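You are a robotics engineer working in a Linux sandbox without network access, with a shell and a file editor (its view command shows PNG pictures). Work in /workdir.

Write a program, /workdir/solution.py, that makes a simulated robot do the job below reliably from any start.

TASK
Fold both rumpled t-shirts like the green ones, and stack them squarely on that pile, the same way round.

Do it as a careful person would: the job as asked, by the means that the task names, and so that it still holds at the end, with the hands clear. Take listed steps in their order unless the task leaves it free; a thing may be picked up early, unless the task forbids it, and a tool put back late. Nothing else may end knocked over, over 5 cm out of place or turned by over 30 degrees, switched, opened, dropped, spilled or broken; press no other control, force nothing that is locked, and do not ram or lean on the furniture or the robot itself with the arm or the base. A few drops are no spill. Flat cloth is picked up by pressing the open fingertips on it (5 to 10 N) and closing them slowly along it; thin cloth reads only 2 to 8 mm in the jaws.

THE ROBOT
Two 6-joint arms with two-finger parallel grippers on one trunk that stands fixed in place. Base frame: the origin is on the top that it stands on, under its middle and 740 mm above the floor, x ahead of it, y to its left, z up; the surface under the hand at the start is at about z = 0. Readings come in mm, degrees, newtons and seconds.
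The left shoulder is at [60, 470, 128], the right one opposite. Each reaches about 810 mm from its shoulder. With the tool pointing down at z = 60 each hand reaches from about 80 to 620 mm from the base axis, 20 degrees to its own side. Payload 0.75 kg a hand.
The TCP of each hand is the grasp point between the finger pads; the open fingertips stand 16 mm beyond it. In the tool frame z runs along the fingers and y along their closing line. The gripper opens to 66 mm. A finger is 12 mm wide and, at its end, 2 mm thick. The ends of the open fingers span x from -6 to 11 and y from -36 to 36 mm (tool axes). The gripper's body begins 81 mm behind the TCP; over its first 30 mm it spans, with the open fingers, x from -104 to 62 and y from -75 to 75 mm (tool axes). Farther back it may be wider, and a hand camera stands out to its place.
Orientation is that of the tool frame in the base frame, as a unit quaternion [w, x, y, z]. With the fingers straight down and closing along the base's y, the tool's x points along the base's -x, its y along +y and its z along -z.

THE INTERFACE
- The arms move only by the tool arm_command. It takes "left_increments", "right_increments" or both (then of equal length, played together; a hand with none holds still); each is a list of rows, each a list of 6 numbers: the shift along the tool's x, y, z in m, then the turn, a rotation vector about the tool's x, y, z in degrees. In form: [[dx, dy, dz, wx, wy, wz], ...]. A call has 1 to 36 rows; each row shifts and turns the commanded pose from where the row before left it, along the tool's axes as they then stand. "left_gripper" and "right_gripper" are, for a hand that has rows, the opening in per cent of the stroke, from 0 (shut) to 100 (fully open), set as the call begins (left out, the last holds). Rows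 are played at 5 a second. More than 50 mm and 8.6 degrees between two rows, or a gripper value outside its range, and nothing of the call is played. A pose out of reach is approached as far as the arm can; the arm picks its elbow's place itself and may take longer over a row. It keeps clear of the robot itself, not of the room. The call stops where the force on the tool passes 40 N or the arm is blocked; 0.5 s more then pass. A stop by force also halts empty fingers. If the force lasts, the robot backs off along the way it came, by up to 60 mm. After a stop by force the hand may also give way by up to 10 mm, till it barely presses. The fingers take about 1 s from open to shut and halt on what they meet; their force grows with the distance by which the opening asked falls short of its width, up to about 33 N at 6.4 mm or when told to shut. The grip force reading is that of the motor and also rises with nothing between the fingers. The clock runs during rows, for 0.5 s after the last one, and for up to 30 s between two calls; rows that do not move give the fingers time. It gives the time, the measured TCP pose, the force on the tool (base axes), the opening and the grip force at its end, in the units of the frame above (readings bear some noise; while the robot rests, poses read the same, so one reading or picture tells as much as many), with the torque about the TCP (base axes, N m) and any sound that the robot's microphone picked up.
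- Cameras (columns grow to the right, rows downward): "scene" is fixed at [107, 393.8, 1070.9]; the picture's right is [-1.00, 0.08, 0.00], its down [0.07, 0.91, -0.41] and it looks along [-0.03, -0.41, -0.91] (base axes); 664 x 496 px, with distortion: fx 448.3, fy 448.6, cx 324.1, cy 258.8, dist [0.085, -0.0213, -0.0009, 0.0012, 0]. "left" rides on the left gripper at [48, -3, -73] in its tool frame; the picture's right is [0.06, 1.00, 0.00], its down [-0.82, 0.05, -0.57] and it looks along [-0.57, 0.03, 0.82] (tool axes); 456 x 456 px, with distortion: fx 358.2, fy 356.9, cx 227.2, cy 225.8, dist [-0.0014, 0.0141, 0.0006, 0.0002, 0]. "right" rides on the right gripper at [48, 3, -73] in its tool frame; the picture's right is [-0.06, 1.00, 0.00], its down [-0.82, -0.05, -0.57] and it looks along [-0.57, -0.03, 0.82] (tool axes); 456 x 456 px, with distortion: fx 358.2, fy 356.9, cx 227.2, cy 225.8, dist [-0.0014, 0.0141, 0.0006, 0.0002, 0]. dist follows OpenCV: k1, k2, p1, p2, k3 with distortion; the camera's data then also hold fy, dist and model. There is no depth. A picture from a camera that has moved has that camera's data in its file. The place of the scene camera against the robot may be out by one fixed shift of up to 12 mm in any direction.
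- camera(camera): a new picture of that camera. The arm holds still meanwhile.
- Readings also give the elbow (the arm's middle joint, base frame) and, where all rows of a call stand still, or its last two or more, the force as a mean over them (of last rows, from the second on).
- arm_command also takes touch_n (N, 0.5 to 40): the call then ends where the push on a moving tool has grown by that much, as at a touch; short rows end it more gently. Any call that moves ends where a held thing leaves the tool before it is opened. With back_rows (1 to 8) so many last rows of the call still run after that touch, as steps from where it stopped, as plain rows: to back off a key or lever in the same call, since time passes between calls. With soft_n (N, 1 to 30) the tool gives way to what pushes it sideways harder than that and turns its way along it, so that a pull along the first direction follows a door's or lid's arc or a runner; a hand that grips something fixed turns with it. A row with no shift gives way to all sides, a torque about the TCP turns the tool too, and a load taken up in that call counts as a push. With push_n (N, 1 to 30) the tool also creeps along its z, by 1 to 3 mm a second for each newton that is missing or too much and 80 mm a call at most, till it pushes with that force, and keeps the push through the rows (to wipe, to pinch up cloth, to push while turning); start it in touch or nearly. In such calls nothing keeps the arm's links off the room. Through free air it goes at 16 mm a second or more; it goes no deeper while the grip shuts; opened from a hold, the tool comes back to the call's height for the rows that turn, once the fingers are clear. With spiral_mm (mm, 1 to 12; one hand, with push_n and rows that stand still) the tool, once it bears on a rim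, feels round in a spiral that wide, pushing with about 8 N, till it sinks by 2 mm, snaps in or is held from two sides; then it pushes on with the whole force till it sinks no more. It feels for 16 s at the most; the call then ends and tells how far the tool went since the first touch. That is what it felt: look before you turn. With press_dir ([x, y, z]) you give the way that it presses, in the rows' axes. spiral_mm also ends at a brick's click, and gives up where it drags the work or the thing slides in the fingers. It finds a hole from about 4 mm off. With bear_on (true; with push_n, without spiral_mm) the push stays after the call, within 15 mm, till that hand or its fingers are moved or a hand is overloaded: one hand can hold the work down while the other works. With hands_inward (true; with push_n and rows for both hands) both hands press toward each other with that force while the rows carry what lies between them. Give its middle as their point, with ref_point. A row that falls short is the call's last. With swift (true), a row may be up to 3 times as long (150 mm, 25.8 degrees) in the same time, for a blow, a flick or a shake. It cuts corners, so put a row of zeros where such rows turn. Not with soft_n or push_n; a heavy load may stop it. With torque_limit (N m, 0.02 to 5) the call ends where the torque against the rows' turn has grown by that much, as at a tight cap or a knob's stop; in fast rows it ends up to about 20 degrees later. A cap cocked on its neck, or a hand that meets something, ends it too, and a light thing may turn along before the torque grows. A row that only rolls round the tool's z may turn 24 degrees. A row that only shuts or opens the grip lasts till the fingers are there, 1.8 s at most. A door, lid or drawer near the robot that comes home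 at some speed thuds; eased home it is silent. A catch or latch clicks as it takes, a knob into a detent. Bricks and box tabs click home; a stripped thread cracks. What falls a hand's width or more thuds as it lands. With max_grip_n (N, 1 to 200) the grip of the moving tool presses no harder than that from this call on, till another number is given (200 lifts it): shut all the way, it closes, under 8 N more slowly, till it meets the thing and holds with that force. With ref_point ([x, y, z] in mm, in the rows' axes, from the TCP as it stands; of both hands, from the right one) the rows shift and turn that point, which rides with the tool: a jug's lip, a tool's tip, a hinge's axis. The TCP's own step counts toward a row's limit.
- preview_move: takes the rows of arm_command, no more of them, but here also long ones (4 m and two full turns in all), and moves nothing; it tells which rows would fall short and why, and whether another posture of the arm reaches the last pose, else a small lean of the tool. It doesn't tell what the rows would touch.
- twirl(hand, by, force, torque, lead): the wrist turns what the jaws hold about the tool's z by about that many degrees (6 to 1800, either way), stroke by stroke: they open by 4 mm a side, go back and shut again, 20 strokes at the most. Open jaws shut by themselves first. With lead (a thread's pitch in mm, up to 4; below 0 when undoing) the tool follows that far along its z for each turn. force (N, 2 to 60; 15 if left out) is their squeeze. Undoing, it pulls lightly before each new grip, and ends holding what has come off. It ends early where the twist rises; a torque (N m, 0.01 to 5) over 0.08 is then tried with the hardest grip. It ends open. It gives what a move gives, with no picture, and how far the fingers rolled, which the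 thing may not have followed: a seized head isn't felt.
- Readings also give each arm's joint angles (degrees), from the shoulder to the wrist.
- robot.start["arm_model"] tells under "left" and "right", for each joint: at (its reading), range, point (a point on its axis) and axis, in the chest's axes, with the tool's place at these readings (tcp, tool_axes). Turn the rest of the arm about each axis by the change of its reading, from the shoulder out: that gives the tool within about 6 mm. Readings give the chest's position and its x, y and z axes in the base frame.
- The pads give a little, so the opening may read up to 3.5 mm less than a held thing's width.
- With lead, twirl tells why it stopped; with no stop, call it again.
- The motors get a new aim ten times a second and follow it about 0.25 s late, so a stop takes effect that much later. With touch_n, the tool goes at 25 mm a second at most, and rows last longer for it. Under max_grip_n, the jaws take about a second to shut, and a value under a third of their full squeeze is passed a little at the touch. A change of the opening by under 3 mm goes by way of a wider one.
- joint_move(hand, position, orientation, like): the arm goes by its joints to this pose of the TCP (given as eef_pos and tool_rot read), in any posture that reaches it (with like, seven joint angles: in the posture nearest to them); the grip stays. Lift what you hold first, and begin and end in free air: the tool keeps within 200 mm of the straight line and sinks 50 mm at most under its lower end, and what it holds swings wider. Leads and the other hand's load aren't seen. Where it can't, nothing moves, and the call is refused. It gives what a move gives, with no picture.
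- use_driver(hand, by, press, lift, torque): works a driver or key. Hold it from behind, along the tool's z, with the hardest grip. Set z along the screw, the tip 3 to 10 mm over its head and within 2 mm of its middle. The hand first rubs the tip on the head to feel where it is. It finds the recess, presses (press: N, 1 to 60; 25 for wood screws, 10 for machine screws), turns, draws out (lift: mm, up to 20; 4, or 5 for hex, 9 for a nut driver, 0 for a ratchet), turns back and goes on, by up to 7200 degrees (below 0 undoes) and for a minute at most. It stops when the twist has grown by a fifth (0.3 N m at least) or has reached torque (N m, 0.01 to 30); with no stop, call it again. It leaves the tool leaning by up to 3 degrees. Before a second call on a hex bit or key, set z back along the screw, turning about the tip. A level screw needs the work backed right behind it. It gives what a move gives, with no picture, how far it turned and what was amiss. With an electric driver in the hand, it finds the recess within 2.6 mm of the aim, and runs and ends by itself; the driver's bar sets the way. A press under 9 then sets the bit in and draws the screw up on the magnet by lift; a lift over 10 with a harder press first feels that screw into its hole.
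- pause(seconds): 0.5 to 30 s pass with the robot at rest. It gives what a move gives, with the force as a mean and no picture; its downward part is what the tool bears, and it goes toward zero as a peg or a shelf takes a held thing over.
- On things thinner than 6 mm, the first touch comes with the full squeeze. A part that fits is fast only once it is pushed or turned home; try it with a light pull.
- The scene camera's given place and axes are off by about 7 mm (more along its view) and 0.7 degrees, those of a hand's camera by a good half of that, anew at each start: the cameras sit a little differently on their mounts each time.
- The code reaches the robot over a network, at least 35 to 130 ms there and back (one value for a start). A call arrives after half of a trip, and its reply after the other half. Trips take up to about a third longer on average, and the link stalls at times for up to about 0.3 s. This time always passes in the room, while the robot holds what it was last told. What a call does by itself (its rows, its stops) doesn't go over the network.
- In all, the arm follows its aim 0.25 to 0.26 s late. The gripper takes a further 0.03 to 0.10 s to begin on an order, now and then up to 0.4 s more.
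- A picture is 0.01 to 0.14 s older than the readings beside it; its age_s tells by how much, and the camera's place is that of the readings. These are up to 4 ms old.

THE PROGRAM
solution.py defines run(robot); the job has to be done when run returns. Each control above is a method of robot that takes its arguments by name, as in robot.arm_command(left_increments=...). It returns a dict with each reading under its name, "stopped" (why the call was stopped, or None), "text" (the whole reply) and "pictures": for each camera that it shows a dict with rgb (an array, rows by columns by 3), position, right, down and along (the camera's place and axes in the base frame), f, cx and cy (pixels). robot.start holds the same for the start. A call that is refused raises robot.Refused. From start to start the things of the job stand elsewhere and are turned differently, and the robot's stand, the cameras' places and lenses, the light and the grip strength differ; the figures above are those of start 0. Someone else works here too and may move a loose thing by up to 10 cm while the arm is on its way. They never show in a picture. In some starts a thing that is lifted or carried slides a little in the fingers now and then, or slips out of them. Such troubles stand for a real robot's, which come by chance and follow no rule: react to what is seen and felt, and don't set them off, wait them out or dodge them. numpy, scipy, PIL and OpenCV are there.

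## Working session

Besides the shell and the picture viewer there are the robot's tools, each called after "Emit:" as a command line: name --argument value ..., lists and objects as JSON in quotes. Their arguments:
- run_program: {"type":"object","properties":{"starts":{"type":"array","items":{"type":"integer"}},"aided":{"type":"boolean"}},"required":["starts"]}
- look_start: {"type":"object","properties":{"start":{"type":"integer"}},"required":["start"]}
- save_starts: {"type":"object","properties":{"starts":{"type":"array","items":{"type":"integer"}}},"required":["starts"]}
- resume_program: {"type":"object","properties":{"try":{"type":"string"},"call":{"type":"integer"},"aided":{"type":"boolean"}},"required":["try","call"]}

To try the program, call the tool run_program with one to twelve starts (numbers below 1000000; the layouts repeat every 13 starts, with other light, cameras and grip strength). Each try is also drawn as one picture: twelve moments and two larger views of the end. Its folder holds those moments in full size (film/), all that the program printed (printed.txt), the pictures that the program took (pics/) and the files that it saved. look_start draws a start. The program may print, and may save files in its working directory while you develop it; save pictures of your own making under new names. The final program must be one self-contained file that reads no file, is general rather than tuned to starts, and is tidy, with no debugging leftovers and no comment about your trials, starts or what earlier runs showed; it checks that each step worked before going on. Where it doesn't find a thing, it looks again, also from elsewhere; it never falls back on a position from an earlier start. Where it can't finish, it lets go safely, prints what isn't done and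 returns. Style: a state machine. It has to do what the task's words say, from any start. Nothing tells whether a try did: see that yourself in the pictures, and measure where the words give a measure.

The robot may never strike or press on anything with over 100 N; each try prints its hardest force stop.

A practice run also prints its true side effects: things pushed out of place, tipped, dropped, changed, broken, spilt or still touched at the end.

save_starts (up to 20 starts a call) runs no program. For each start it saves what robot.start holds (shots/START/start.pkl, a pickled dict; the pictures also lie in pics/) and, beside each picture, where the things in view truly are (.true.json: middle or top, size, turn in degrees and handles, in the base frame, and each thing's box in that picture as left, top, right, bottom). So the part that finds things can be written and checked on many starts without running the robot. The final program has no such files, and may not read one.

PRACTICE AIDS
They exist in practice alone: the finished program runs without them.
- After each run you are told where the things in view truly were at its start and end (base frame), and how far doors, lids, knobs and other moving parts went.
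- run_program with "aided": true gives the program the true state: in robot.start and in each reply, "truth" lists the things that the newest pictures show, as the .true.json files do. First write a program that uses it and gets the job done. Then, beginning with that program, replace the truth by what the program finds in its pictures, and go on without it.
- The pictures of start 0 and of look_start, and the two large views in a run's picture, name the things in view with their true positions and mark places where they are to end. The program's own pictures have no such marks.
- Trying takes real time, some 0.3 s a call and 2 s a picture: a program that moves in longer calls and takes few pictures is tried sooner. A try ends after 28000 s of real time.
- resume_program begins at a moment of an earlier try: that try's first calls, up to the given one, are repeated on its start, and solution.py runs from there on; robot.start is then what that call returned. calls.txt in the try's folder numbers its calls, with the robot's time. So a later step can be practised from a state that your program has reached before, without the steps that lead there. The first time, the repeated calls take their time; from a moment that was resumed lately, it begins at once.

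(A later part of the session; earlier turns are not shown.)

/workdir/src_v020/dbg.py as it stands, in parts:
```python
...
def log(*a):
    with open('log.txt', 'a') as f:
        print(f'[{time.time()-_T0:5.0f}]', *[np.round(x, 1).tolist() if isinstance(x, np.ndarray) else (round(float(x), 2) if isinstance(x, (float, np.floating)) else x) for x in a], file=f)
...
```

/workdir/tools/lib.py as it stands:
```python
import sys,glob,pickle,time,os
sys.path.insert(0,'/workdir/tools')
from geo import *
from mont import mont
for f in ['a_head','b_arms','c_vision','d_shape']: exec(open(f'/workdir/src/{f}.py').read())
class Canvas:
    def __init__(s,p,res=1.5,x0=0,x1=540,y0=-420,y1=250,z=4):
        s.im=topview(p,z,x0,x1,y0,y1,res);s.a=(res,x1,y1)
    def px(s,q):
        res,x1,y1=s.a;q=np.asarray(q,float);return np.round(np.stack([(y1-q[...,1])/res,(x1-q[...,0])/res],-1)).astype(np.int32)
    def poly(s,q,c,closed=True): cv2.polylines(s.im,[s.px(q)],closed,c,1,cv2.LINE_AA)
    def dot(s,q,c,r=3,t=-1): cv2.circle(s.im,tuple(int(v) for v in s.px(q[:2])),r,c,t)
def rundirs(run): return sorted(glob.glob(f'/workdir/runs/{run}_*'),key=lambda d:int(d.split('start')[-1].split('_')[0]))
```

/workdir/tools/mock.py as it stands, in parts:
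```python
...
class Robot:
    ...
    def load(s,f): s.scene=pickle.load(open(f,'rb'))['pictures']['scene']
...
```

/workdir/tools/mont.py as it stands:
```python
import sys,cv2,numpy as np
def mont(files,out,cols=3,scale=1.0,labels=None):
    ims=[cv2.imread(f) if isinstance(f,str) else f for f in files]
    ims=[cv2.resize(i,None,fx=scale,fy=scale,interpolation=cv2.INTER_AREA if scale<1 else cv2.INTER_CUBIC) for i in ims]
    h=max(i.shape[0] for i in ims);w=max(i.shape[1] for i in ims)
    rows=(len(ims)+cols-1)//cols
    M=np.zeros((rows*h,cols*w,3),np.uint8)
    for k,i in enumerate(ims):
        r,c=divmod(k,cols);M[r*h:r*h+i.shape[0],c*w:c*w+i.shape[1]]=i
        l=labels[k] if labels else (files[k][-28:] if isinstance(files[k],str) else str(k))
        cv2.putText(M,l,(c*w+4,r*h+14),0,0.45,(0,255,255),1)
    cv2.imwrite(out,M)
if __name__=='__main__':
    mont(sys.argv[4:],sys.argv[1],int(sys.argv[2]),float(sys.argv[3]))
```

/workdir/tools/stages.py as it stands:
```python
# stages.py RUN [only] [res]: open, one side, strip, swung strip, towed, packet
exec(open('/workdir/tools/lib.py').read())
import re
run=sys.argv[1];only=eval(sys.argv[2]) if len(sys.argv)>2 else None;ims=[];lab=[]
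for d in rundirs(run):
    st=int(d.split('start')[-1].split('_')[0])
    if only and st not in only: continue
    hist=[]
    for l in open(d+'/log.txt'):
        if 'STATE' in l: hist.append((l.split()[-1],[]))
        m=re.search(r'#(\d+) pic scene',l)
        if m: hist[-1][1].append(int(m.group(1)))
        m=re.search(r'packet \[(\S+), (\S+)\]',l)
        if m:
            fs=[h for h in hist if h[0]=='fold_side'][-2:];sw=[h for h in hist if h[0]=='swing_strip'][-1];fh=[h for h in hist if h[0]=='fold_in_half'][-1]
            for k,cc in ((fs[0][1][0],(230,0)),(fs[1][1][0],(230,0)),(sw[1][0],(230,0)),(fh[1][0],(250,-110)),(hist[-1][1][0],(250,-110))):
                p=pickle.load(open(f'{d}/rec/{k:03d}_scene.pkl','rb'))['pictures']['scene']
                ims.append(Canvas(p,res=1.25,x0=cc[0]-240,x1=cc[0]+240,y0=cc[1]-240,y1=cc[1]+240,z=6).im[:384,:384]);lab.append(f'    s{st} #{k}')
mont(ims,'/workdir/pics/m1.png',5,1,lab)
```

```bash
cd /workdir && awk '/STATE fold_in_half/{c++} c==2' runs/020_start61/log.txt | awk '/STATE aim/{exit} {print}' | cut -c1-200; echo; for s in 60 62 68 70; do echo == $s; awk '/STATE/{on=($NF=="fold_in_half")} on' runs/020_start$s/log.txt | grep -E "pinch|contact|SETBACK" | cut -c1-150; done
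```

```text
[ 4510] STATE fold_in_half
[ 4515]    #367 t=546.4 l n=16 p=[383.7, 474.4, 214.3] F=[4.2, -0.3, 1.2] o=65.3 ff=0.1 swift=True 
[ 4515]    #367 t=546.4 r n=16 p=[376.7, -471.4, 221.2] F=[0.4, 0.2, -1.9] o=65.5 ff=0.0 swift=True 
[ 4515]    resync left [-1.9, -4.5, 1.7, 0.3, -0.2, -0.3]
[ 4515]    resync right [5.1, 1.5, -5.2, 0.3, -0.2, 0.3]
[ 4517]    #368 pic scene
[ 4517] look 63780.0 0.0
[ 4517] strip [224.6, -117.8] 16.66 [373.2, 172.0] 12.41 0.98 [[83.0, 84.8, 84.8, 87.4, 93.0], [-76.4, -83.4, -86.8, -85.6, -89.4]]
[ 4517] pinch {'left': [377.0, -1.0, 22.0, -73.0, 18.0, -9.0], 'right': [417.0, -129.0, 22.0, -73.0, 6.0, 19.0]} 22.65
[ 4521]    #369 t=549.7 l n=11 p=[382.0, 8.8, 44.7] F=[-0.3, -0.8, 1.4] o=42.3 ff=0.0 swift=True left_gripper=64 right_gripper=64 
[ 4521]    #369 t=549.7 r n=11 p=[430.7, -138.4, 49.6] F=[0.1, 0.7, 1.5] o=41.5 ff=0.1 swift=True left_gripper=64 right_gripper=64 
[ 4523]    #370 pic scene
[ 4524]    #371 pic left
[ 4524] match left [382.4, 5.3] guess [9.6, 0.4] got [13.6, 2.4] 0.98
[ 4525]    #372 pic right
[ 4525] match right [428.2, -131.8] guess [10.5, 6.6] got [16.5, 8.6] 0.99
[ 4538]    #373 t=551.4 l n=2 p=[382.1, 5.4, 30.9] F=[1.0, -0.6, 1.4] o=42.3 ff=0.1  
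[ 4538]    #373 t=551.4 r n=2 p=[427.2, -135.4, 30.4] F=[1.3, 0.8, 1.7] o=41.5 ff=0.0  
[ 4570]    #374 t=553.1 l n=6 p=[382.8, 3.2, 24.9] F=[-3.5, 4.8, 6.6] o=42.4 ff=0.1 push_n=5 
[ 4570]    #374 t=553.1 r n=6 p=[426.5, -130.4, 23.1] F=[-0.3, -2.6, 8.0] o=41.7 ff=0.2 push_n=5 
[ 4570] contact left miss [-1.7, 1.8] z 8.12 F 6.6
[ 4570] contact right miss [-0.2, -3.8] z 7.71 F 8.0
[ 4611]    #375 t=555.2 l n=7 p=[371.0, -3.2, 25.4] F=[5.0, -4.0, 8.5] o=3.7 ff=32.3 left_gripper=0 right_gripper=0 
[ 4611]    #375 t=555.2 r n=7 p=[411.1, -132.9, 23.1] F=[5.4, 3.3, 12.2] o=1.7 ff=33.1 left_gripper=0 right_gripper=0 
[ 4611] pinched left miss [-10.0, 2.3] 9.75 3.7
[ 4611] pinched right miss [-5.0, -7.5] 8.89 1.7
[ 4660]    #376 t=557.2 l n=7 p=[477.4, 30.5, 129.9] F=[-5.8, 4.6, -1.7] o=3.5 ff=33.6  
[ 4660]    #376 t=557.2 r n=7 p=[516.8, -98.5, 124.1] F=[-0.2, -1.0, 0.4] o=1.6 ff=32.7  
[ 4662]    #377 pic scene
[ 4662] drawn 160.27
[ 4662] half -186.39 198.02 20.0 drawn 160.27 [95.5, -68.3] {'left': [150.0, 71.0], 'right': [149.0, -70.0]}
[ 4683]    #378 t=558.6 l n=3 p=[384.3, 1.3, 152.5] F=[3.3, -5.4, 1.3] o=3.5 ff=33.9  
[ 4683]    #378 t=558.6 r n=3 p=[426.8, -122.9, 155.1] F=[4.8, 2.8, -0.1] o=1.6 ff=32.9  
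[ 4683]    traced {'left': [-1, 7, 12, 0, 1, 0], 'right': [0, -1, 7, 0, 0, -1]}
[ 4704]    #379 t=560.0 l n=4 p=[276.4, -15.9, 133.7] F=[1.2, -5.2, 0.0] o=3.5 ff=33.1  
[ 4704]    #379 t=560.0 r n=4 p=[322.1, -149.1, 134.5] F=[2.2, 2.6, 0.1] o=1.6 ff=33.6  
[ 4704]    traced {'left': [-2, -2, -1, 0, 0, 0], 'right': [-2, -3, -4, 0, 0, 0]}
[ 4725]    #380 t=561.2 l n=3 p=[213.4, -30.6, 78.1] F=[0.3, 0.2, 1.1] o=3.5 ff=33.1  
[ 4725]    #380 t=561.2 r n=3 p=[263.1, -171.7, 61.8] F=[2.8, 4.0, -0.4] o=1.6 ff=33.3  
[ 4725]    traced {'left': [-1, -1, -14, -1, -1, 0], 'right': [-4, 3, 1, 0, 0, 0]}
[ 4733]    #381 t=562.0 l n=1 p=[212.7, -32.3, 45.8] F=[0.4, -1.3, 0.7] o=3.5 ff=33.1  
[ 4733]    #381 t=562.0 r n=1 p=[259.4, -168.9, 49.4] F=[1.2, -0.1, 2.3] o=1.6 ff=32.5  
[ 4733]    traced {'left': [0, 0, -1, 0, 0, 0], 'right': [0, 0, -7, 0, -1, 0]}
[ 4750]    #382 t=563.2 l n=1 p=[213.0, -32.3, 44.6] F=[-0.9, -0.3, 1.2] o=21.5 ff=0.1 left_gripper=33 right_gripper=33 
[ 4750]    #382 t=563.2 r n=1 p=[258.7, -168.5, 48.2] F=[0.7, 0.8, 1.0] o=21.6 ff=0.0 left_gripper=33 right_gripper=33 
[ 4762]    #383 t=564.0 l n=1 p=[193.1, -37.4, 43.5] F=[0.2, 1.2, 0.4] o=21.5 ff=0.1  
[ 4762]    #383 t=564.0 r n=1 p=[238.6, -174.0, 42.9] F=[3.1, 2.3, -1.2] o=21.6 ff=0.1  
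[ 4762]    traced {'left': [1, -1, 2, 0, 0, 0], 'right': [2, 0, 7, 0, 1, 0]}
[ 4773]    #384 t=564.9 l n=1 p=[174.8, -42.3, 43.7] F=[-0.8, 0.6, -0.3] o=21.5 ff=0.0  
[ 4773]    #384 t=564.9 r n=1 p=[223.1, -180.5, 50.6] F=[3.0, 2.5, -0.4] o=21.6 ff=0.1  
[ 4773]    traced {'left': [0, -1, 2, 0, 0, 0], 'right': [-2, 0, -1, 0, 0, 0]}
[ 4786]    #385 t=565.9 l n=2 p=[164.6, -45.9, 102.4] F=[0.5, -1.2, -2.5] o=21.5 ff=0.0  
[ 4786]    #385 t=565.9 r n=2 p=[210.1, -182.5, 122.1] F=[0.8, 0.0, -1.7] o=21.6 ff=0.1  

== 60
[ 1762] pinch {'left': [391.0, -5.0, 22.0, -75.0, 27.0, -13.0], 'right': [407.0, -121.0, 22.0, 105.0, 12.0, 28.0]} 22.45
[ 1805] contact left miss [-2.7, 1.6] z 4.05 F 5.4
[ 1805] contact right miss [-1.4, -2.7] z 9.12 F 7.0
[ 1848] pinched left miss [-12.5, 4.0] 5.21 3.5
[ 1848] pinched right miss [-6.2, -7.4] 10.57 2.6
[ 5311] pinch {'left': [384.0, 3.0, 22.0, -74.0, 18.0, -9.0], 'right': [416.0, -126.0, 22.0, -74.0, 7.0, 19.0]} 21.61
[ 5341] contact left miss [-1.5, -0.8] z 2.58 F 7.3
[ 5341] contact right miss [-1.8, -2.2] z 5.91 F 8.2
[ 5369] pinched left miss [-11.9, 2.2] 4.43 3.2
[ 5369] pinched right miss [-6.6, -6.5] 7.08 0.0
[ 5426] SETBACK Missed('a hand caught no cloth')
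[ 5436] pinch {'left': [404.0, 9.0, 22.0, -72.0, 18.0, -9.0], 'right': [455.0, -109.0, 22.0, -72.0, 6.0, 19.0]} 17.46
[ 5478] contact left miss [-0.9, 1.0] z 2.69 F 9.7
[ 5478] contact right miss [-1.8, -2.3] z 6.07 F 7.8
[ 5517] pinched left miss [-13.3, 2.9] 4.06 4.2
[ 5517] pinched right miss [-5.1, -6.3] 7.08 0.0
[ 5580] SETBACK Missed('a hand caught no cloth')
[ 5590] pinch {'left': [432.0, 17.0, 22.0, -70.0, 18.0, -9.0], 'right': [492.0, -96.0, 22.0, -70.0, 4.0, 20.0]} 16.36
[ 5630] contact left miss [-1.5, 1.3] z 2.87 F 5.1
[ 5630] contact right miss [-1.5, -1.9] z 6.1 F 9.6
[ 5663] pinched left miss [-11.8, 3.2] 4.13 3.8
[ 5663] pinched right miss [-4.0, -5.4] 7.18 0.0
[ 5714] SETBACK Missed('a hand caught no cloth')
[ 5732] pinch {'left': [468.0, 26.0, 22.0, -71.0, 17.0, -11.0], 'right': [496.0, -101.0, 22.0, -71.0, 5.0, 20.0]} 19.08
[ 5762] contact left miss [0.7, 1.8] z 2.49 F 8.9
[ 5762] contact right miss [-1.0, -2.1] z 6.51 F 6.9
[ 5796] pinched left miss [-9.8, 3.3] 4.06 4.2
[ 5796] pinched right miss [-10.6, -1.9] 6.69 3.8
== 62
[ 2634] pinch {'left': [386.0, -3.0, 22.0, -75.0, 27.0, -13.0], 'right': [418.0, -125.0, 22.0, -75.0, 2.0, 10.0]} 21.54
[ 2666] contact left miss [-1.4, 1.8] z 3.3 F 6.6
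[ 2666] contact right miss [-1.8, -0.9] z 1.96 F 7.8
[ 2688] pinched left miss [-11.2, 5.2] 5.2 3.0
[ 2688] pinched right miss [-6.1, -4.6] 3.3 0.0
[ 2732] SETBACK Missed('a hand caught no cloth')
[ 2741] pinch {'left': [412.0, 1.0, 22.0, -73.0, 27.0, -13.0], 'right': [452.0, -116.0, 22.0, -73.0, 2.0, 10.0]} 19.42
[ 2772] contact left miss [-1.8, 2.7] z 2.77 F 7.0
[ 2772] contact right miss [-0.9, -1.6] z 1.64 F 8.3
[ 2801] pinched left miss [-13.4, 5.9] 4.87 3.0
[ 2801] pinched right miss [-5.9, -3.6] 2.98 0.0
[ 2859] SETBACK Missed('a hand caught no cloth')
[ 2868] pinch {'left': [425.0, 5.0, 22.0, -72.0, 27.0, -13.0], 'right': [475.0, -107.0, 22.0, -72.0, 1.0, 10.0]} 19.46
[ 2892] contact left miss [-1.8, 0.2] z 2.54 F 8.1
[ 2892] contact right miss [-1.7, -2.1] z 1.83 F 8.6
[ 2915] pinched left miss [-13.0, 2.6] 3.97 2.3
[ 2915] pinched right miss [-5.6, -4.2] 2.95 1.1
[ 6595] pinch {'left': [384.0, 0.0, 22.0, -73.0, 18.0, -9.0], 'right': [423.0, -126.0, 22.0, -73.0, 6.0, 19.0]} 20.77
[ 6615] contact left miss [-0.3, 2.4] z 2.8 F 10.9
[ 6615] contact right miss [-2.1, -3.9] z 2.35 F 7.8
[ 6632] pinched left miss [-12.4, 5.7] 5.28 3.4
[ 6632] pinched right miss [-7.0, -8.4] 3.41 1.5
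== 68
[ 1722] pinch {'left': [373.0, 3.0, 22.0, -75.0, 18.0, -9.0], 'right': [407.0, -141.0, 22.0, -75.0, 2.0, 10.0]} 18.63
[ 1763] contact left miss [-1.0, 3.6] z 5.22 F 8.3
[ 1763] contact right miss [-1.0, -2.0] z 3.7 F 8.4
[ 1812] pinched left miss [-11.8, 4.6] 6.49 3.2
[ 1812] pinched right miss [-7.2, -5.9] 4.83 1.6
[ 4177] pinch {'left': [376.0, -6.0, 22.0, -74.0, 18.0, -9.0], 'right': [415.0, -131.0, 22.0, -74.0, 7.0, 19.0]} 19.14
[ 4198] contact left miss [-1.2, 1.9] z 4.82 F 6.7
[ 4198] contact right miss [-0.9, -4.9] z 5.22 F 8.9
[ 4214] pinched left miss [-9.5, 4.1] 6.27 1.6
[ 4214] pinched right miss [-4.3, -8.6] 6.0 1.6
[ 5780] pinch {'left': [373.0, 4.0, 22.0, -75.0, 18.0, -9.0], 'right': [410.0, -136.0, 22.0, 105.0, 12.0, 28.0]} 25.48
[ 5812] contact left miss [-1.2, 1.5] z 5.32 F 7.0
[ 5812] contact right miss [-2.1, -3.9] z 8.52 F 8.3
[ 5831] pinched left miss [-13.0, 2.9] 6.67 2.8
[ 5831] pinched right miss [-5.9, -7.2] 9.07 2.0
[ 7928] pinch {'left': [381.0, -1.0, 22.0, -74.0, 18.0, -9.0], 'right': [418.0, -130.0, 22.0, -74.0, 7.0, 19.0]} 22.69
[ 7951] contact left miss [-0.8, 2.6] z 5.12 F 8.5
[ 7951] contact right miss [-0.5, -4.6] z 6.33 F 8.3
[ 7966] pinched left miss [-9.9, 5.6] 6.47 3.2
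[ 7966] pinched right miss [-3.8, -7.2] 6.89 0.0
[ 7999] SETBACK Missed('a hand caught no cloth')
[ 8007] pinch {'left': [403.0, 6.0, 22.0, -74.0, 18.0, -10.0], 'right': [448.0, -121.0, 22.0, -74.0, 6.0, 19.0]} 22.48
[ 8029] contact left miss [-2.8, 2.2] z 4.22 F 6.3
[ 8029] contact right miss [0.1, -0.5] z 5.61 F 7.6
[ 8042] pinched left miss [-13.5, 3.6] 5.58 4.4
[ 8042] pinched right miss [-4.3, -3.2] 7.13 2.0
== 70
[ 4059] pinch {'left': [386.0, 7.0, 22.0, -70.0, 28.0, -11.0], 'right': [421.0, -114.0, 22.0, -70.0, 2.0, 10.0]} 21.92
[ 4100] contact left miss [-1.6, 5.3] z -2.56 F 3.5
[ 4100] contact right miss [-1.2, -2.2] z 1.05 F 9.2
[ 4128] pinched left miss [-10.0, 7.6] -2.89 2.8
[ 4128] pinched right miss [-6.7, -5.1] 2.98 2.5
[ 6922] pinch {'left': [395.0, 6.0, 22.0, -71.0, 18.0, -9.0], 'right': [411.0, -106.0, 22.0, -71.0, 11.0, 28.0]} 21.67
[ 6950] contact left miss [-1.4, 1.8] z -2.92 F 7.9
[ 6950] contact right miss [0.0, -5.9] z 1.12 F 6.0
[ 6970] pinched left miss [-14.1, 3.2] -4.35 0.0
[ 6970] pinched right miss [-4.1, -9.9] 2.42 2.5
[ 7019] SETBACK Missed('a hand caught no cloth')
[ 7027] pinch {'left': [396.0, 6.0, 22.0, -71.0, 18.0, -9.0], 'right': [417.0, -103.0, 22.0, -71.0, 11.0, 28.0]} 18.71
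[ 7054] contact left miss [-2.1, 1.8] z -2.92 F 6.7
[ 7054] contact right miss [0.5, -4.0] z 0.82 F 6.1
[ 7074] pinched left miss [-12.7, 3.6] -3.45 0.0
[ 7074] pinched right miss [-5.3, -9.3] 2.5 3.1
[ 7119] SETBACK Missed('a hand caught no cloth')
[ 7127] pinch {'left': [414.0, 16.0, 22.0, -69.0, 18.0, -9.0], 'right': [437.0, -90.0, 22.0, -69.0, 9.0, 29.0]} 17.34
[ 7151] contact left miss [-2.2, 0.6] z -2.8 F 7.7
[ 7151] contact right miss [-2.5, -6.8] z 0.35 F 5.2
[ 7169] pinched left miss [-12.1, 3.0] -4.16 0.0
[ 7169] pinched right miss [-7.2, -12.4] 2.2 3.7
[ 7243] SETBACK Missed('a hand caught no cloth')
[ 7250] pinch {'left': [413.0, 30.0, 22.0, -64.0, 19.0, -7.0], 'right': [459.0, -71.0, 22.0, -64.0, 7.0, 29.0]} 18.6
[ 7275] contact left miss [-2.0, 0.0] z -2.13 F 7.1
[ 7275] contact right miss [0.3, -4.5] z 0.67 F 6.5
[ 7294] pinched left miss [-10.9, 0.6] -4.58 0.0
[ 7294] pinched right miss [-2.3, -9.5] 2.28 3.7
[ 7333] SETBACK Missed('a hand caught no cloth')
```

```bash
cd /workdir && cat > tools/halfmiss.py <<'E'
exec(open('/workdir/tools/lib.py').read())
import re
run=sys.argv[1];ims=[];lab=[]
for d in rundirs(run):
    st=int(d.split('start')[-1].split('_')[0]);cur=None
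    for l in open(d+'/log.txt'):
        if 'STATE' in l: cur=l.split()[-1];pics=[]
        m=re.search(r'#(\d+) pic (\w+)',l)
        if m: pics.append((int(m[1]),m[2]))
        m=re.search(r'pinched (\w+) miss .* (\S+)$',l)
        if m and cur=='fold_in_half' and float(m[2])<float(sys.argv[2]):
            n=[n for n,c in pics if c==m[1]][-1]
            p=pickle.load(open(f'{d}/rec/{pics[0][0]:03d}_scene.pkl','rb'))['pictures']['scene']
            ims.append(Canvas(p,res=0.8,x0=270,x1=526,y0=-190,y1=66,z=6).im[:320,:320]);lab.append(f'    s{st} #{pics[0][0]} {m[1]} {m[2]}')
            p=pickle.load(open(f'{d}/rec/{n:03d}_{m[1]}.pkl','rb'))['pictures'][m[1]]
            ims.append(cv2.resize(p['rgb'][:,:,::-1],(320,320)));lab.append(str(n))
mont(ims,'/workdir/pics/m1.png',6,1,lab)
E
python3 tools/halfmiss.py 020 0.8; for r in 017 018 019 020; do echo $r; for d in runs/${r}_start*; do awk '/STATE/{on=($NF=="fold_in_half")} on' $d/log.txt | grep pinched | awk '{printf "%s%s ", substr($(NF-5),1,1), $NF}'; done; echo; done
```

```text
017

018

019
l2.6 r3.7 l3.1 r2.7 l2.3 r2.9 l3.6 r2.7 l2.1 r3.9 l6.5 r4.7 l3.6 r2.1 l3.6 r0.0 l4.2 r2.1 l4.3 r3.3 l2.2 r2.5 l1.8 r2.3 l3.8 r3.0 l4.0 r2.6 l4.3 r2.2 
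020
l3.5 r2.6 l3.2 r0.0 l4.2 r0.0 l3.8 r0.0 l4.2 r3.8 l2.9 r3.8 l3.7 r1.7 l3.9 r3.0 l3.0 r0.0 l3.0 r0.0 l2.3 r1.1 l3.4 r1.5 l2.6 r3.4 l3.1 r2.6 l3.4 r2.2 l3.1 r2.9 l2.3 r2.2 l2.9 r3.6 l2.0 r1.8 l3.0 r1.8 l4.4 r2.4 l3.0 r2.0 l3.8 r3.7 l2.5 r3.7 l1.9 r2.8 l3.2 r1.4 l3.2 r1.8 l3.2 r3.2 l3.2 r1.6 l1.6 r1.6 l2.8 r2.0 l3.2 r0.0 l4.4 r2.0 l3.6 r2.8 l3.0 r4.0 l2.8 r2.5 l0.0 r2.5 l0.0 r3.1 l0.0 r3.7 l0.0 r3.7 l3.4 r2.5 l3.7 r1.6 
```

View /workdir/pics/m1.png

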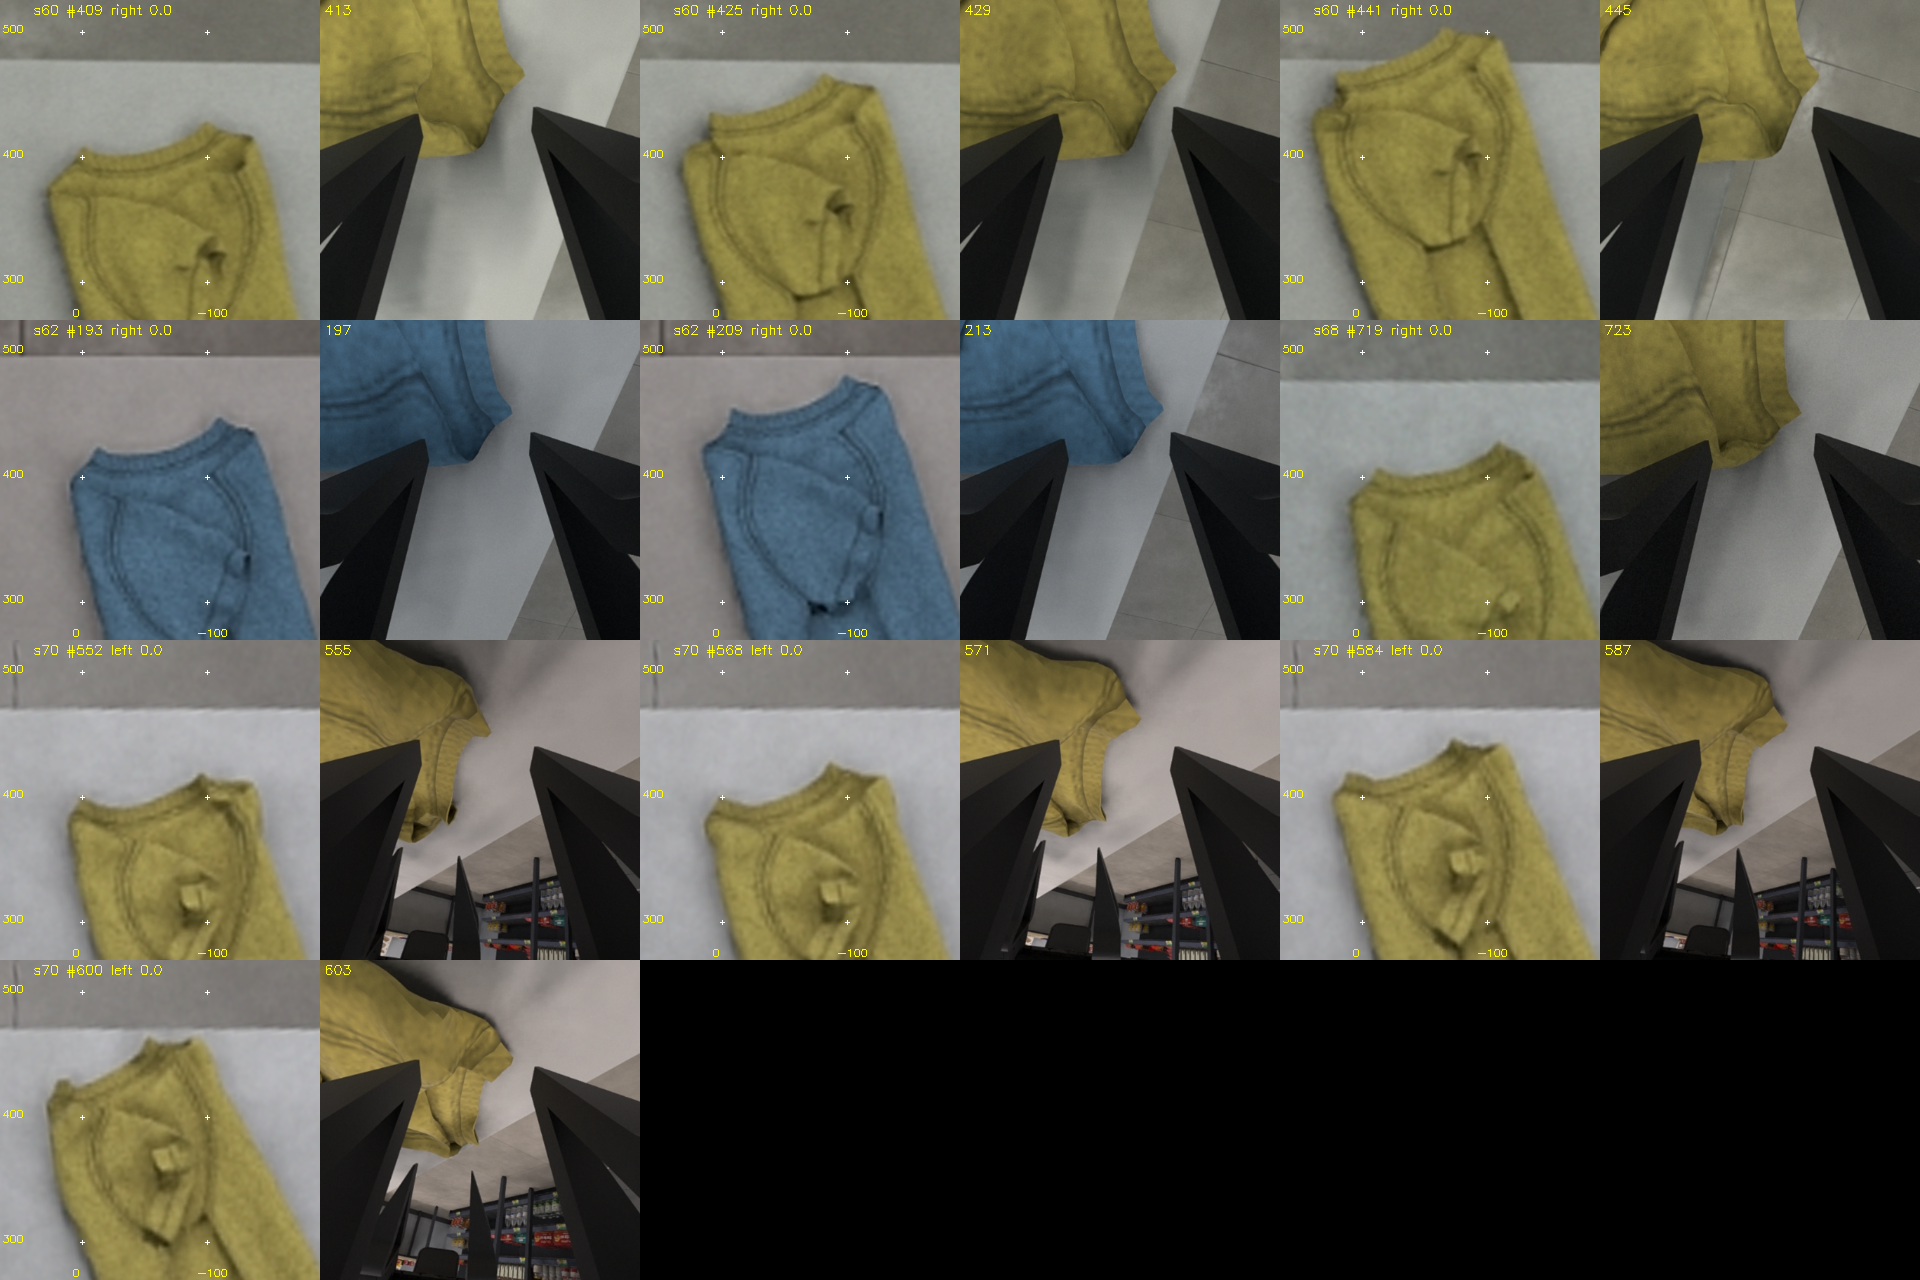

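```bash
cd /workdir && sed -i 's/^        if m:\n            fs/XX/' tools/stages.py && python3 - <<'E'
s=open('tools/stages.py').read()
s=s.replace("        if m:\n            fs=","        if m and re.search(os.environ.get('PAT','.'),l):\n            fs=")
open('tools/stages.py','w').write(s)
E
PAT=' not ' python3 tools/stages.py 020; grep -h "\] half" runs/020_start6[458]/log.txt
```

```text
[ 4719] half -189.23 202.03 14.0 drawn 154.98 [89.3, -81.4] {'left': [160.0, 58.0], 'right': [158.0, -62.0]}
[ 6448] half -188.64 197.49 15.11 drawn 154.47 [82.7, -70.4] {'left': [153.0, 69.0], 'right': [153.0, -70.0]}
[ 8063] half -188.32 197.85 15.07 drawn 158.21 [95.8, -89.5] {'left': [152.0, 57.0], 'right': [162.0, -65.0]}
[ 2061] half -187.71 194.91 20.0 drawn 146.16 [81.8, -66.8] {'left': [139.0, 80.0], 'right': [149.0, -77.0]}
[ 3897] half -189.89 200.79 14.87 drawn 160.69 [77.6, -86.9] {'left': [147.0, 80.0], 'right': [147.0, -75.0]}
[ 6168] half -186.82 197.75 20.0 drawn 161.91 [105.2, -66.2] {'left': [152.0, 65.0], 'right': [150.0, -66.0]}
[ 8210] half -187.05 197.16 20.0 drawn 160.46 [103.5, -63.5] {'left': [155.0, 59.0], 'right': [152.0, -61.0]}
[ 1853] half -188.99 200.07 15.35 drawn 158.53 [81.6, -68.4] {'left': [153.0, 68.0], 'right': [146.0, -71.0]}
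[ 4231] half -189.14 198.51 16.77 drawn 165.1 [103.9, -67.5] {'left': [153.0, 61.0], 'right': [155.0, -60.0]}
[ 5850] half -187.58 199.05 17.78 drawn 159.25 [77.7, -76.1] {'left': [154.0, 69.0], 'right': [151.0, -66.0]}
[ 8056] half -187.44 196.7 20.0 drawn 153.62 [97.9, -83.1] {'left': [148.0, 63.0], 'right': [153.0, -62.0]}
```

View /workdir/pics/m1.png

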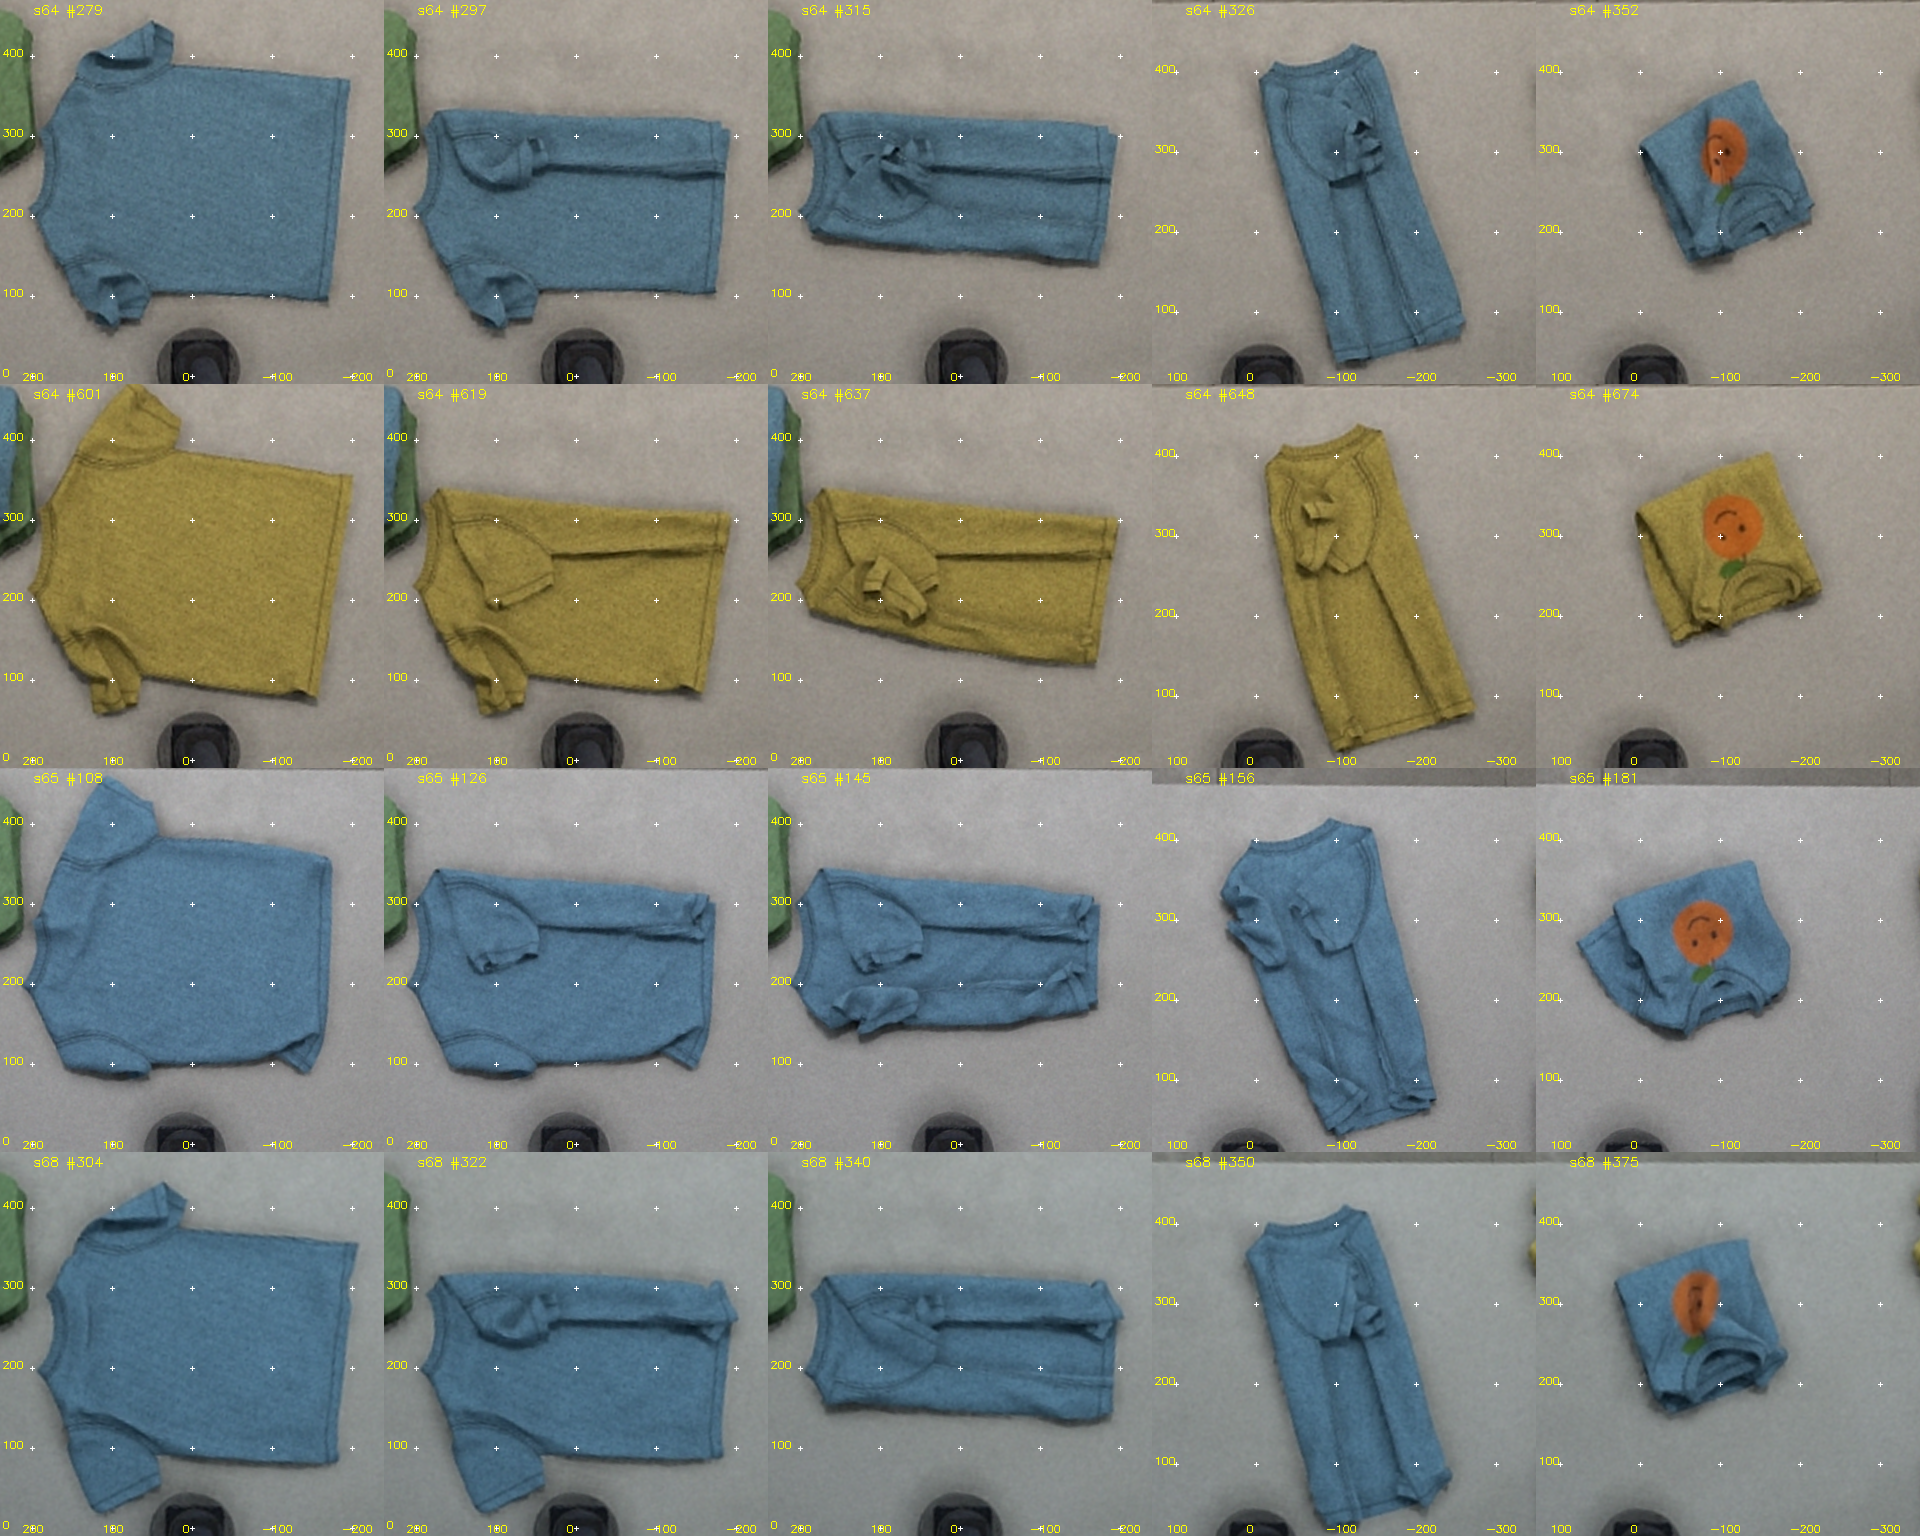

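```bash
cd /workdir && grep -n "#455 \|#48[0-9] t" runs/020_start71/log.txt | head -3; awk '/stacked \[-9.1/{on=1} on' runs/020_start71/log.txt | head -48 | cut -c1-190; awk '/stacked \[-9.1/{on=1} on' runs/020_start71/log.txt | grep -E "pinch|contact|SETBACK" | cut -c1-120 | head -70
```

```text
1143:[ 5805]    #455 t=689.3 l n=2 p=[318.6, 399.7, 175.7] F=[-0.2, -1.0, -1.6] o=25.7 ff=0.1  
1193:[ 5993]    #480 t=719.4 l n=9 p=[369.8, 295.3, 92.0] F=[0.5, 0.4, 2.0] o=34.1 ff=0.1 push_n=4 
1195:[ 6019]    #481 t=720.8 l n=4 p=[369.6, 295.1, 89.3] F=[1.5, 0.1, 1.5] o=0.0 ff=0.1 left_gripper=0 
[ 5814] stacked [-9.1, 2.8] 2.0 [169.9, 181.4] 22.14 0.96 [[-0.3, 3.3], [-1.5, 7.8]] is not folded square
[ 5814] STATE assess
[ 5817]    #459 t=697.0 l n=5 p=[385.9, 471.0, 212.7] F=[3.6, 0.7, 1.8] o=65.7 ff=0.1 swift=True 
[ 5817]    resync left [-3.6, -1.0, 3.3, -0.1, 0.8, 0.1]
[ 5818]    #460 pic scene
[ 5818] look 32144.0 0.0
[ 5818] STATE unfurl
[ 5820]    #461 pic scene
[ 5820] look 28768.0 0.0
[ 5820] pinch {'left': [368.0, 298.0, 85.0, -29.0, 0.0, 0.0]} 374.47
[ 5823]    #462 t=699.8 l n=7 p=[367.5, 297.3, 160.5] F=[-0.6, -0.3, 1.4] o=33.8 ff=0.0 swift=True left_gripper=52 
[ 5824]    #463 pic scene
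[ 5826]    #464 pic left
[ 5826] match left [366.1, 298.3] guess [-6.6, 5.8] got [-4.6, 5.8] 1.0
[ 5831]    #465 t=701.8 l n=4 p=[371.6, 298.0, 107.1] F=[1.0, -0.4, 1.5] o=33.8 ff=0.0  
[ 5861]    #466 t=704.2 l n=9 p=[371.7, 297.4, 91.2] F=[0.0, 0.0, 1.3] o=33.8 ff=0.1 push_n=4 
[ 5861] contact left miss [-0.6, -0.7] z 75.2 F 1.3
[ 5890]    #467 t=705.7 l n=4 p=[371.4, 297.6, 89.0] F=[-0.2, -0.9, 1.8] o=0.0 ff=25.7 left_gripper=0 
[ 5890] pinched left miss [16.7, -0.8] 73.0 0.0
[ 5912]    #468 t=706.9 l n=1 p=[371.3, 297.6, 88.7] F=[-1.4, 0.0, 1.1] o=22.0 ff=0.1 left_gripper=33 
[ 5930]    #469 t=708.0 l n=2 p=[368.7, 298.9, 151.1] F=[0.9, -0.2, -2.1] o=22.0 ff=0.1  
[ 5930] SETBACK Missed('a hand caught no cloth')
[ 5930] STATE recover
[ 5934]    #470 pic scene
[ 5941]    #471 t=709.5 l n=1 p=[367.9, 298.1, 152.5] F=[0.9, -0.3, -1.7] o=45.0 ff=0.1 left_gripper=68 right_gripper=68 
[ 5941]    #471 t=709.5 r n=1 p=[378.8, -470.4, 210.6] F=[-1.9, 0.3, -1.6] o=45.0 ff=0.1 left_gripper=68 right_gripper=68 
[ 5944]    #472 t=710.5 l n=2 p=[369.1, 297.1, 226.4] F=[0.7, 1.0, -1.2] o=45.0 ff=0.2  
[ 5944]    #472 t=710.5 r n=2 p=[378.0, -471.1, 286.0] F=[-3.5, 0.7, -1.8] o=45.0 ff=0.0  
[ 5944] STATE assess
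[ 5947]    #473 t=712.3 l n=5 p=[379.1, 470.9, 212.1] F=[4.0, 0.5, 1.0] o=45.0 ff=0.0 swift=True 
[ 5947]    #473 t=712.3 r n=5 p=[380.7, -471.2, 211.8] F=[3.2, -0.9, 1.6] o=45.0 ff=0.1 swift=True 
[ 5947]    resync left [3.0, -0.9, 3.9, -0.0, 0.0, 0.0]
[ 5947]    resync right [1.5, 1.2, 4.2, 0.3, 0.5, -0.1]
[ 5949]    #474 pic scene
[ 5949] look 32184.0 0.0
[ 5949] STATE unfurl
[ 5951]    #475 pic scene
[ 5951] look 28848.0 0.0
[ 5951] pinch {'left': [368.0, 296.0, 85.0, -29.0, 0.0, 0.0]} 373.61
[ 5954]    #476 t=715.1 l n=7 p=[370.3, 295.9, 159.5] F=[-0.1, -0.7, 0.8] o=34.1 ff=0.0 swift=True left_gripper=52 
[ 5956]    #477 pic scene
[ 5958]    #478 pic left
[ 5958] match left [368.9, 296.9] guess [-6.0, 5.8] got [-6.0, 5.8] 1.0
[ 5964]    #479 t=716.9 l n=3 p=[370.1, 294.8, 107.6] F=[0.2, 0.6, 2.5] o=34.1 ff=0.0  
[ 5993]    #480 t=719.4 l n=9 p=[369.8, 295.3, 92.0] F=[0.5, 0.4, 2.0] o=34.1 ff=0.1 push_n=4 
[ 5993] contact left miss [-0.1, -0.6] z 76.0 F 2.0
[ 6019]    #481 t=720.8 l n=4 p=[369.6, 295.1, 89.3] F=[1.5, 0.1, 1.5] o=0.0 ff=0.1 left_gripper=0 
[ 6019] pinched left miss [17.1, -0.4] 73.3 0.0
[ 5820] pinch {'left': [368.0, 298.0, 85.0, -29.0, 0.0, 0.0]} 374.47
[ 5861] contact left miss [-0.6, -0.7] z 75.2 F 1.3
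[ 5890] pinched left miss [16.7, -0.8] 73.0 0.0
[ 5930] SETBACK Missed('a hand caught no cloth')
[ 5951] pinch {'left': [368.0, 296.0, 85.0, -29.0, 0.0, 0.0]} 373.61
[ 5993] contact left miss [-0.1, -0.6] z 76.0 F 2.0
[ 6019] pinched left miss [17.1, -0.4] 73.3 0.0
[ 6066] SETBACK Missed('a hand caught no cloth')
[ 6090] pinch {'left': [368.0, 296.0, 85.0, -29.0, 0.0, 0.0]} 373.61
[ 6137] contact left miss [-0.4, -0.7] z 75.2 F 1.5
[ 6175] pinched left miss [17.0, -1.0] 72.1 0.0
[ 6238] SETBACK Missed('a hand caught no cloth')
[ 6268] pinch {'left': [368.0, 296.0, 85.0, -29.0, 0.0, 0.0]} 373.61
[ 6302] contact left miss [-1.2, -1.2] z 75.7 F 0.8
[ 6322] pinched left miss [16.0, -1.4] 73.2 1.2
[ 6347] SETBACK Setback('the cloth slipped from the left hand')
[ 6359] pinch {'left': [366.0, 298.0, 85.0, -29.0, 0.0, 0.0]} 373.45
[ 6390] contact left miss [-0.6, -0.1] z 75.6 F 2.6
[ 6408] pinched left miss [16.0, -0.2] 72.79 0.0
[ 6437] SETBACK Missed('a hand caught no cloth')
[ 6454] pinch {'left': [369.0, 296.0, 85.0, -29.0, 0.0, 0.0]} 374.07
[ 6485] contact left miss [-0.4, -0.4] z 75.4 F 1.8
[ 6507] pinched left miss [16.3, -0.6] 73.2 0.0
[ 6535] SETBACK Missed('a hand caught no cloth')
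[ 6554] pinch {'left': [367.0, 298.0, 85.0, -29.0, 0.0, 0.0]} 373.67
[ 6588] contact left miss [0.0, -0.1] z 75.11 F 1.2
[ 6608] pinched left miss [17.0, -0.1] 73.3 0.9
[ 6638] SETBACK Setback("the shirt's far tip is not to be seen")
[ 6656] pinch {'left': [369.0, 298.0, 85.0, -29.0, 0.0, 0.0]} 375.55
[ 6687] contact left miss [-0.2, -0.6] z 74.99 F 2.1
[ 6713] pinched left miss [16.5, -0.6] 72.89 0.0
[ 6751] SETBACK Missed('a hand caught no cloth')
[ 6769] pinch {'left': [369.0, 296.0, 85.0, -29.0, 0.0, 0.0]} 374.24
[ 6804] contact left miss [-0.2, -0.6] z 75.2 F 2.2
[ 6824] pinched left miss [16.8, -0.6] 73.8 0.0
[ 6862] SETBACK Missed('a hand caught no cloth')
[ 6877] pinch {'left': [369.0, 296.0, 85.0, -29.0, 0.0, 0.0]} 374.24
[ 6911] contact left miss [-0.4, -0.4] z 75.6 F 1.9
[ 6937] pinched left miss [16.6, -0.5] 73.19 0.0
[ 6978] SETBACK Missed('a hand caught no cloth')
[ 7002] pinch {'left': [369.0, 296.0, 85.0, -29.0, 0.0, 0.0]} 374.24
[ 7044] contact left miss [-1.1, -1.2] z 73.99 F 1.9
[ 7071] pinched left miss [15.8, -1.4] 70.99 0.0
[ 7109] SETBACK Missed('a hand caught no cloth')
[ 7127] pinch {'left': [367.0, 298.0, 85.0, -29.0, 0.0, 0.0]} 373.84
[ 7180] contact left miss [-0.8, -0.3] z 75.39 F 1.8
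[ 7215] pinched left miss [16.6, -0.4] 72.3 0.0
[ 7255] SETBACK Missed('a hand caught no cloth')
[ 7274] pinch {'left': [367.0, 298.0, 85.0, -29.0, 0.0, 0.0]} 373.84
[ 7307] contact left miss [-0.1, -1.1] z 74.59 F 1.6
[ 7328] pinched left miss [17.5, -1.0] 71.51 0.0
[ 7359] SETBACK Missed('a hand caught no cloth')
[ 7375] pinch {'left': [367.0, 298.0, 85.0, -29.0, 0.0, 0.0]} 373.84
[ 7404] contact left miss [-0.6, -0.4] z 76.0 F 1.6
[ 7424] pinched left miss [16.6, -0.6] 73.49 0.0
[ 7453] SETBACK Missed('a hand caught no cloth')
[ 7472] pinch {'left': [369.0, 298.0, 85.0, -29.0, 0.0, 0.0]} 375.55
[ 7505] contact left miss [0.4, -0.8] z 75.69 F 1.6
[ 7524] pinched left miss [18.0, -1.1] 72.51 1.2
[ 7548] SETBACK Setback('the cloth slipped from the left hand')
[ 7562] pinch {'left': [369.0, 296.0, 85.0, -29.0, 0.0, 0.0]} 374.24
[ 7594] contact left miss [-0.8, -0.9] z 74.99 F 2.1
[ 7618] pinched left miss [16.2, -0.9] 72.59 0.0
[ 7649] SETBACK Missed('a hand caught no cloth')
```

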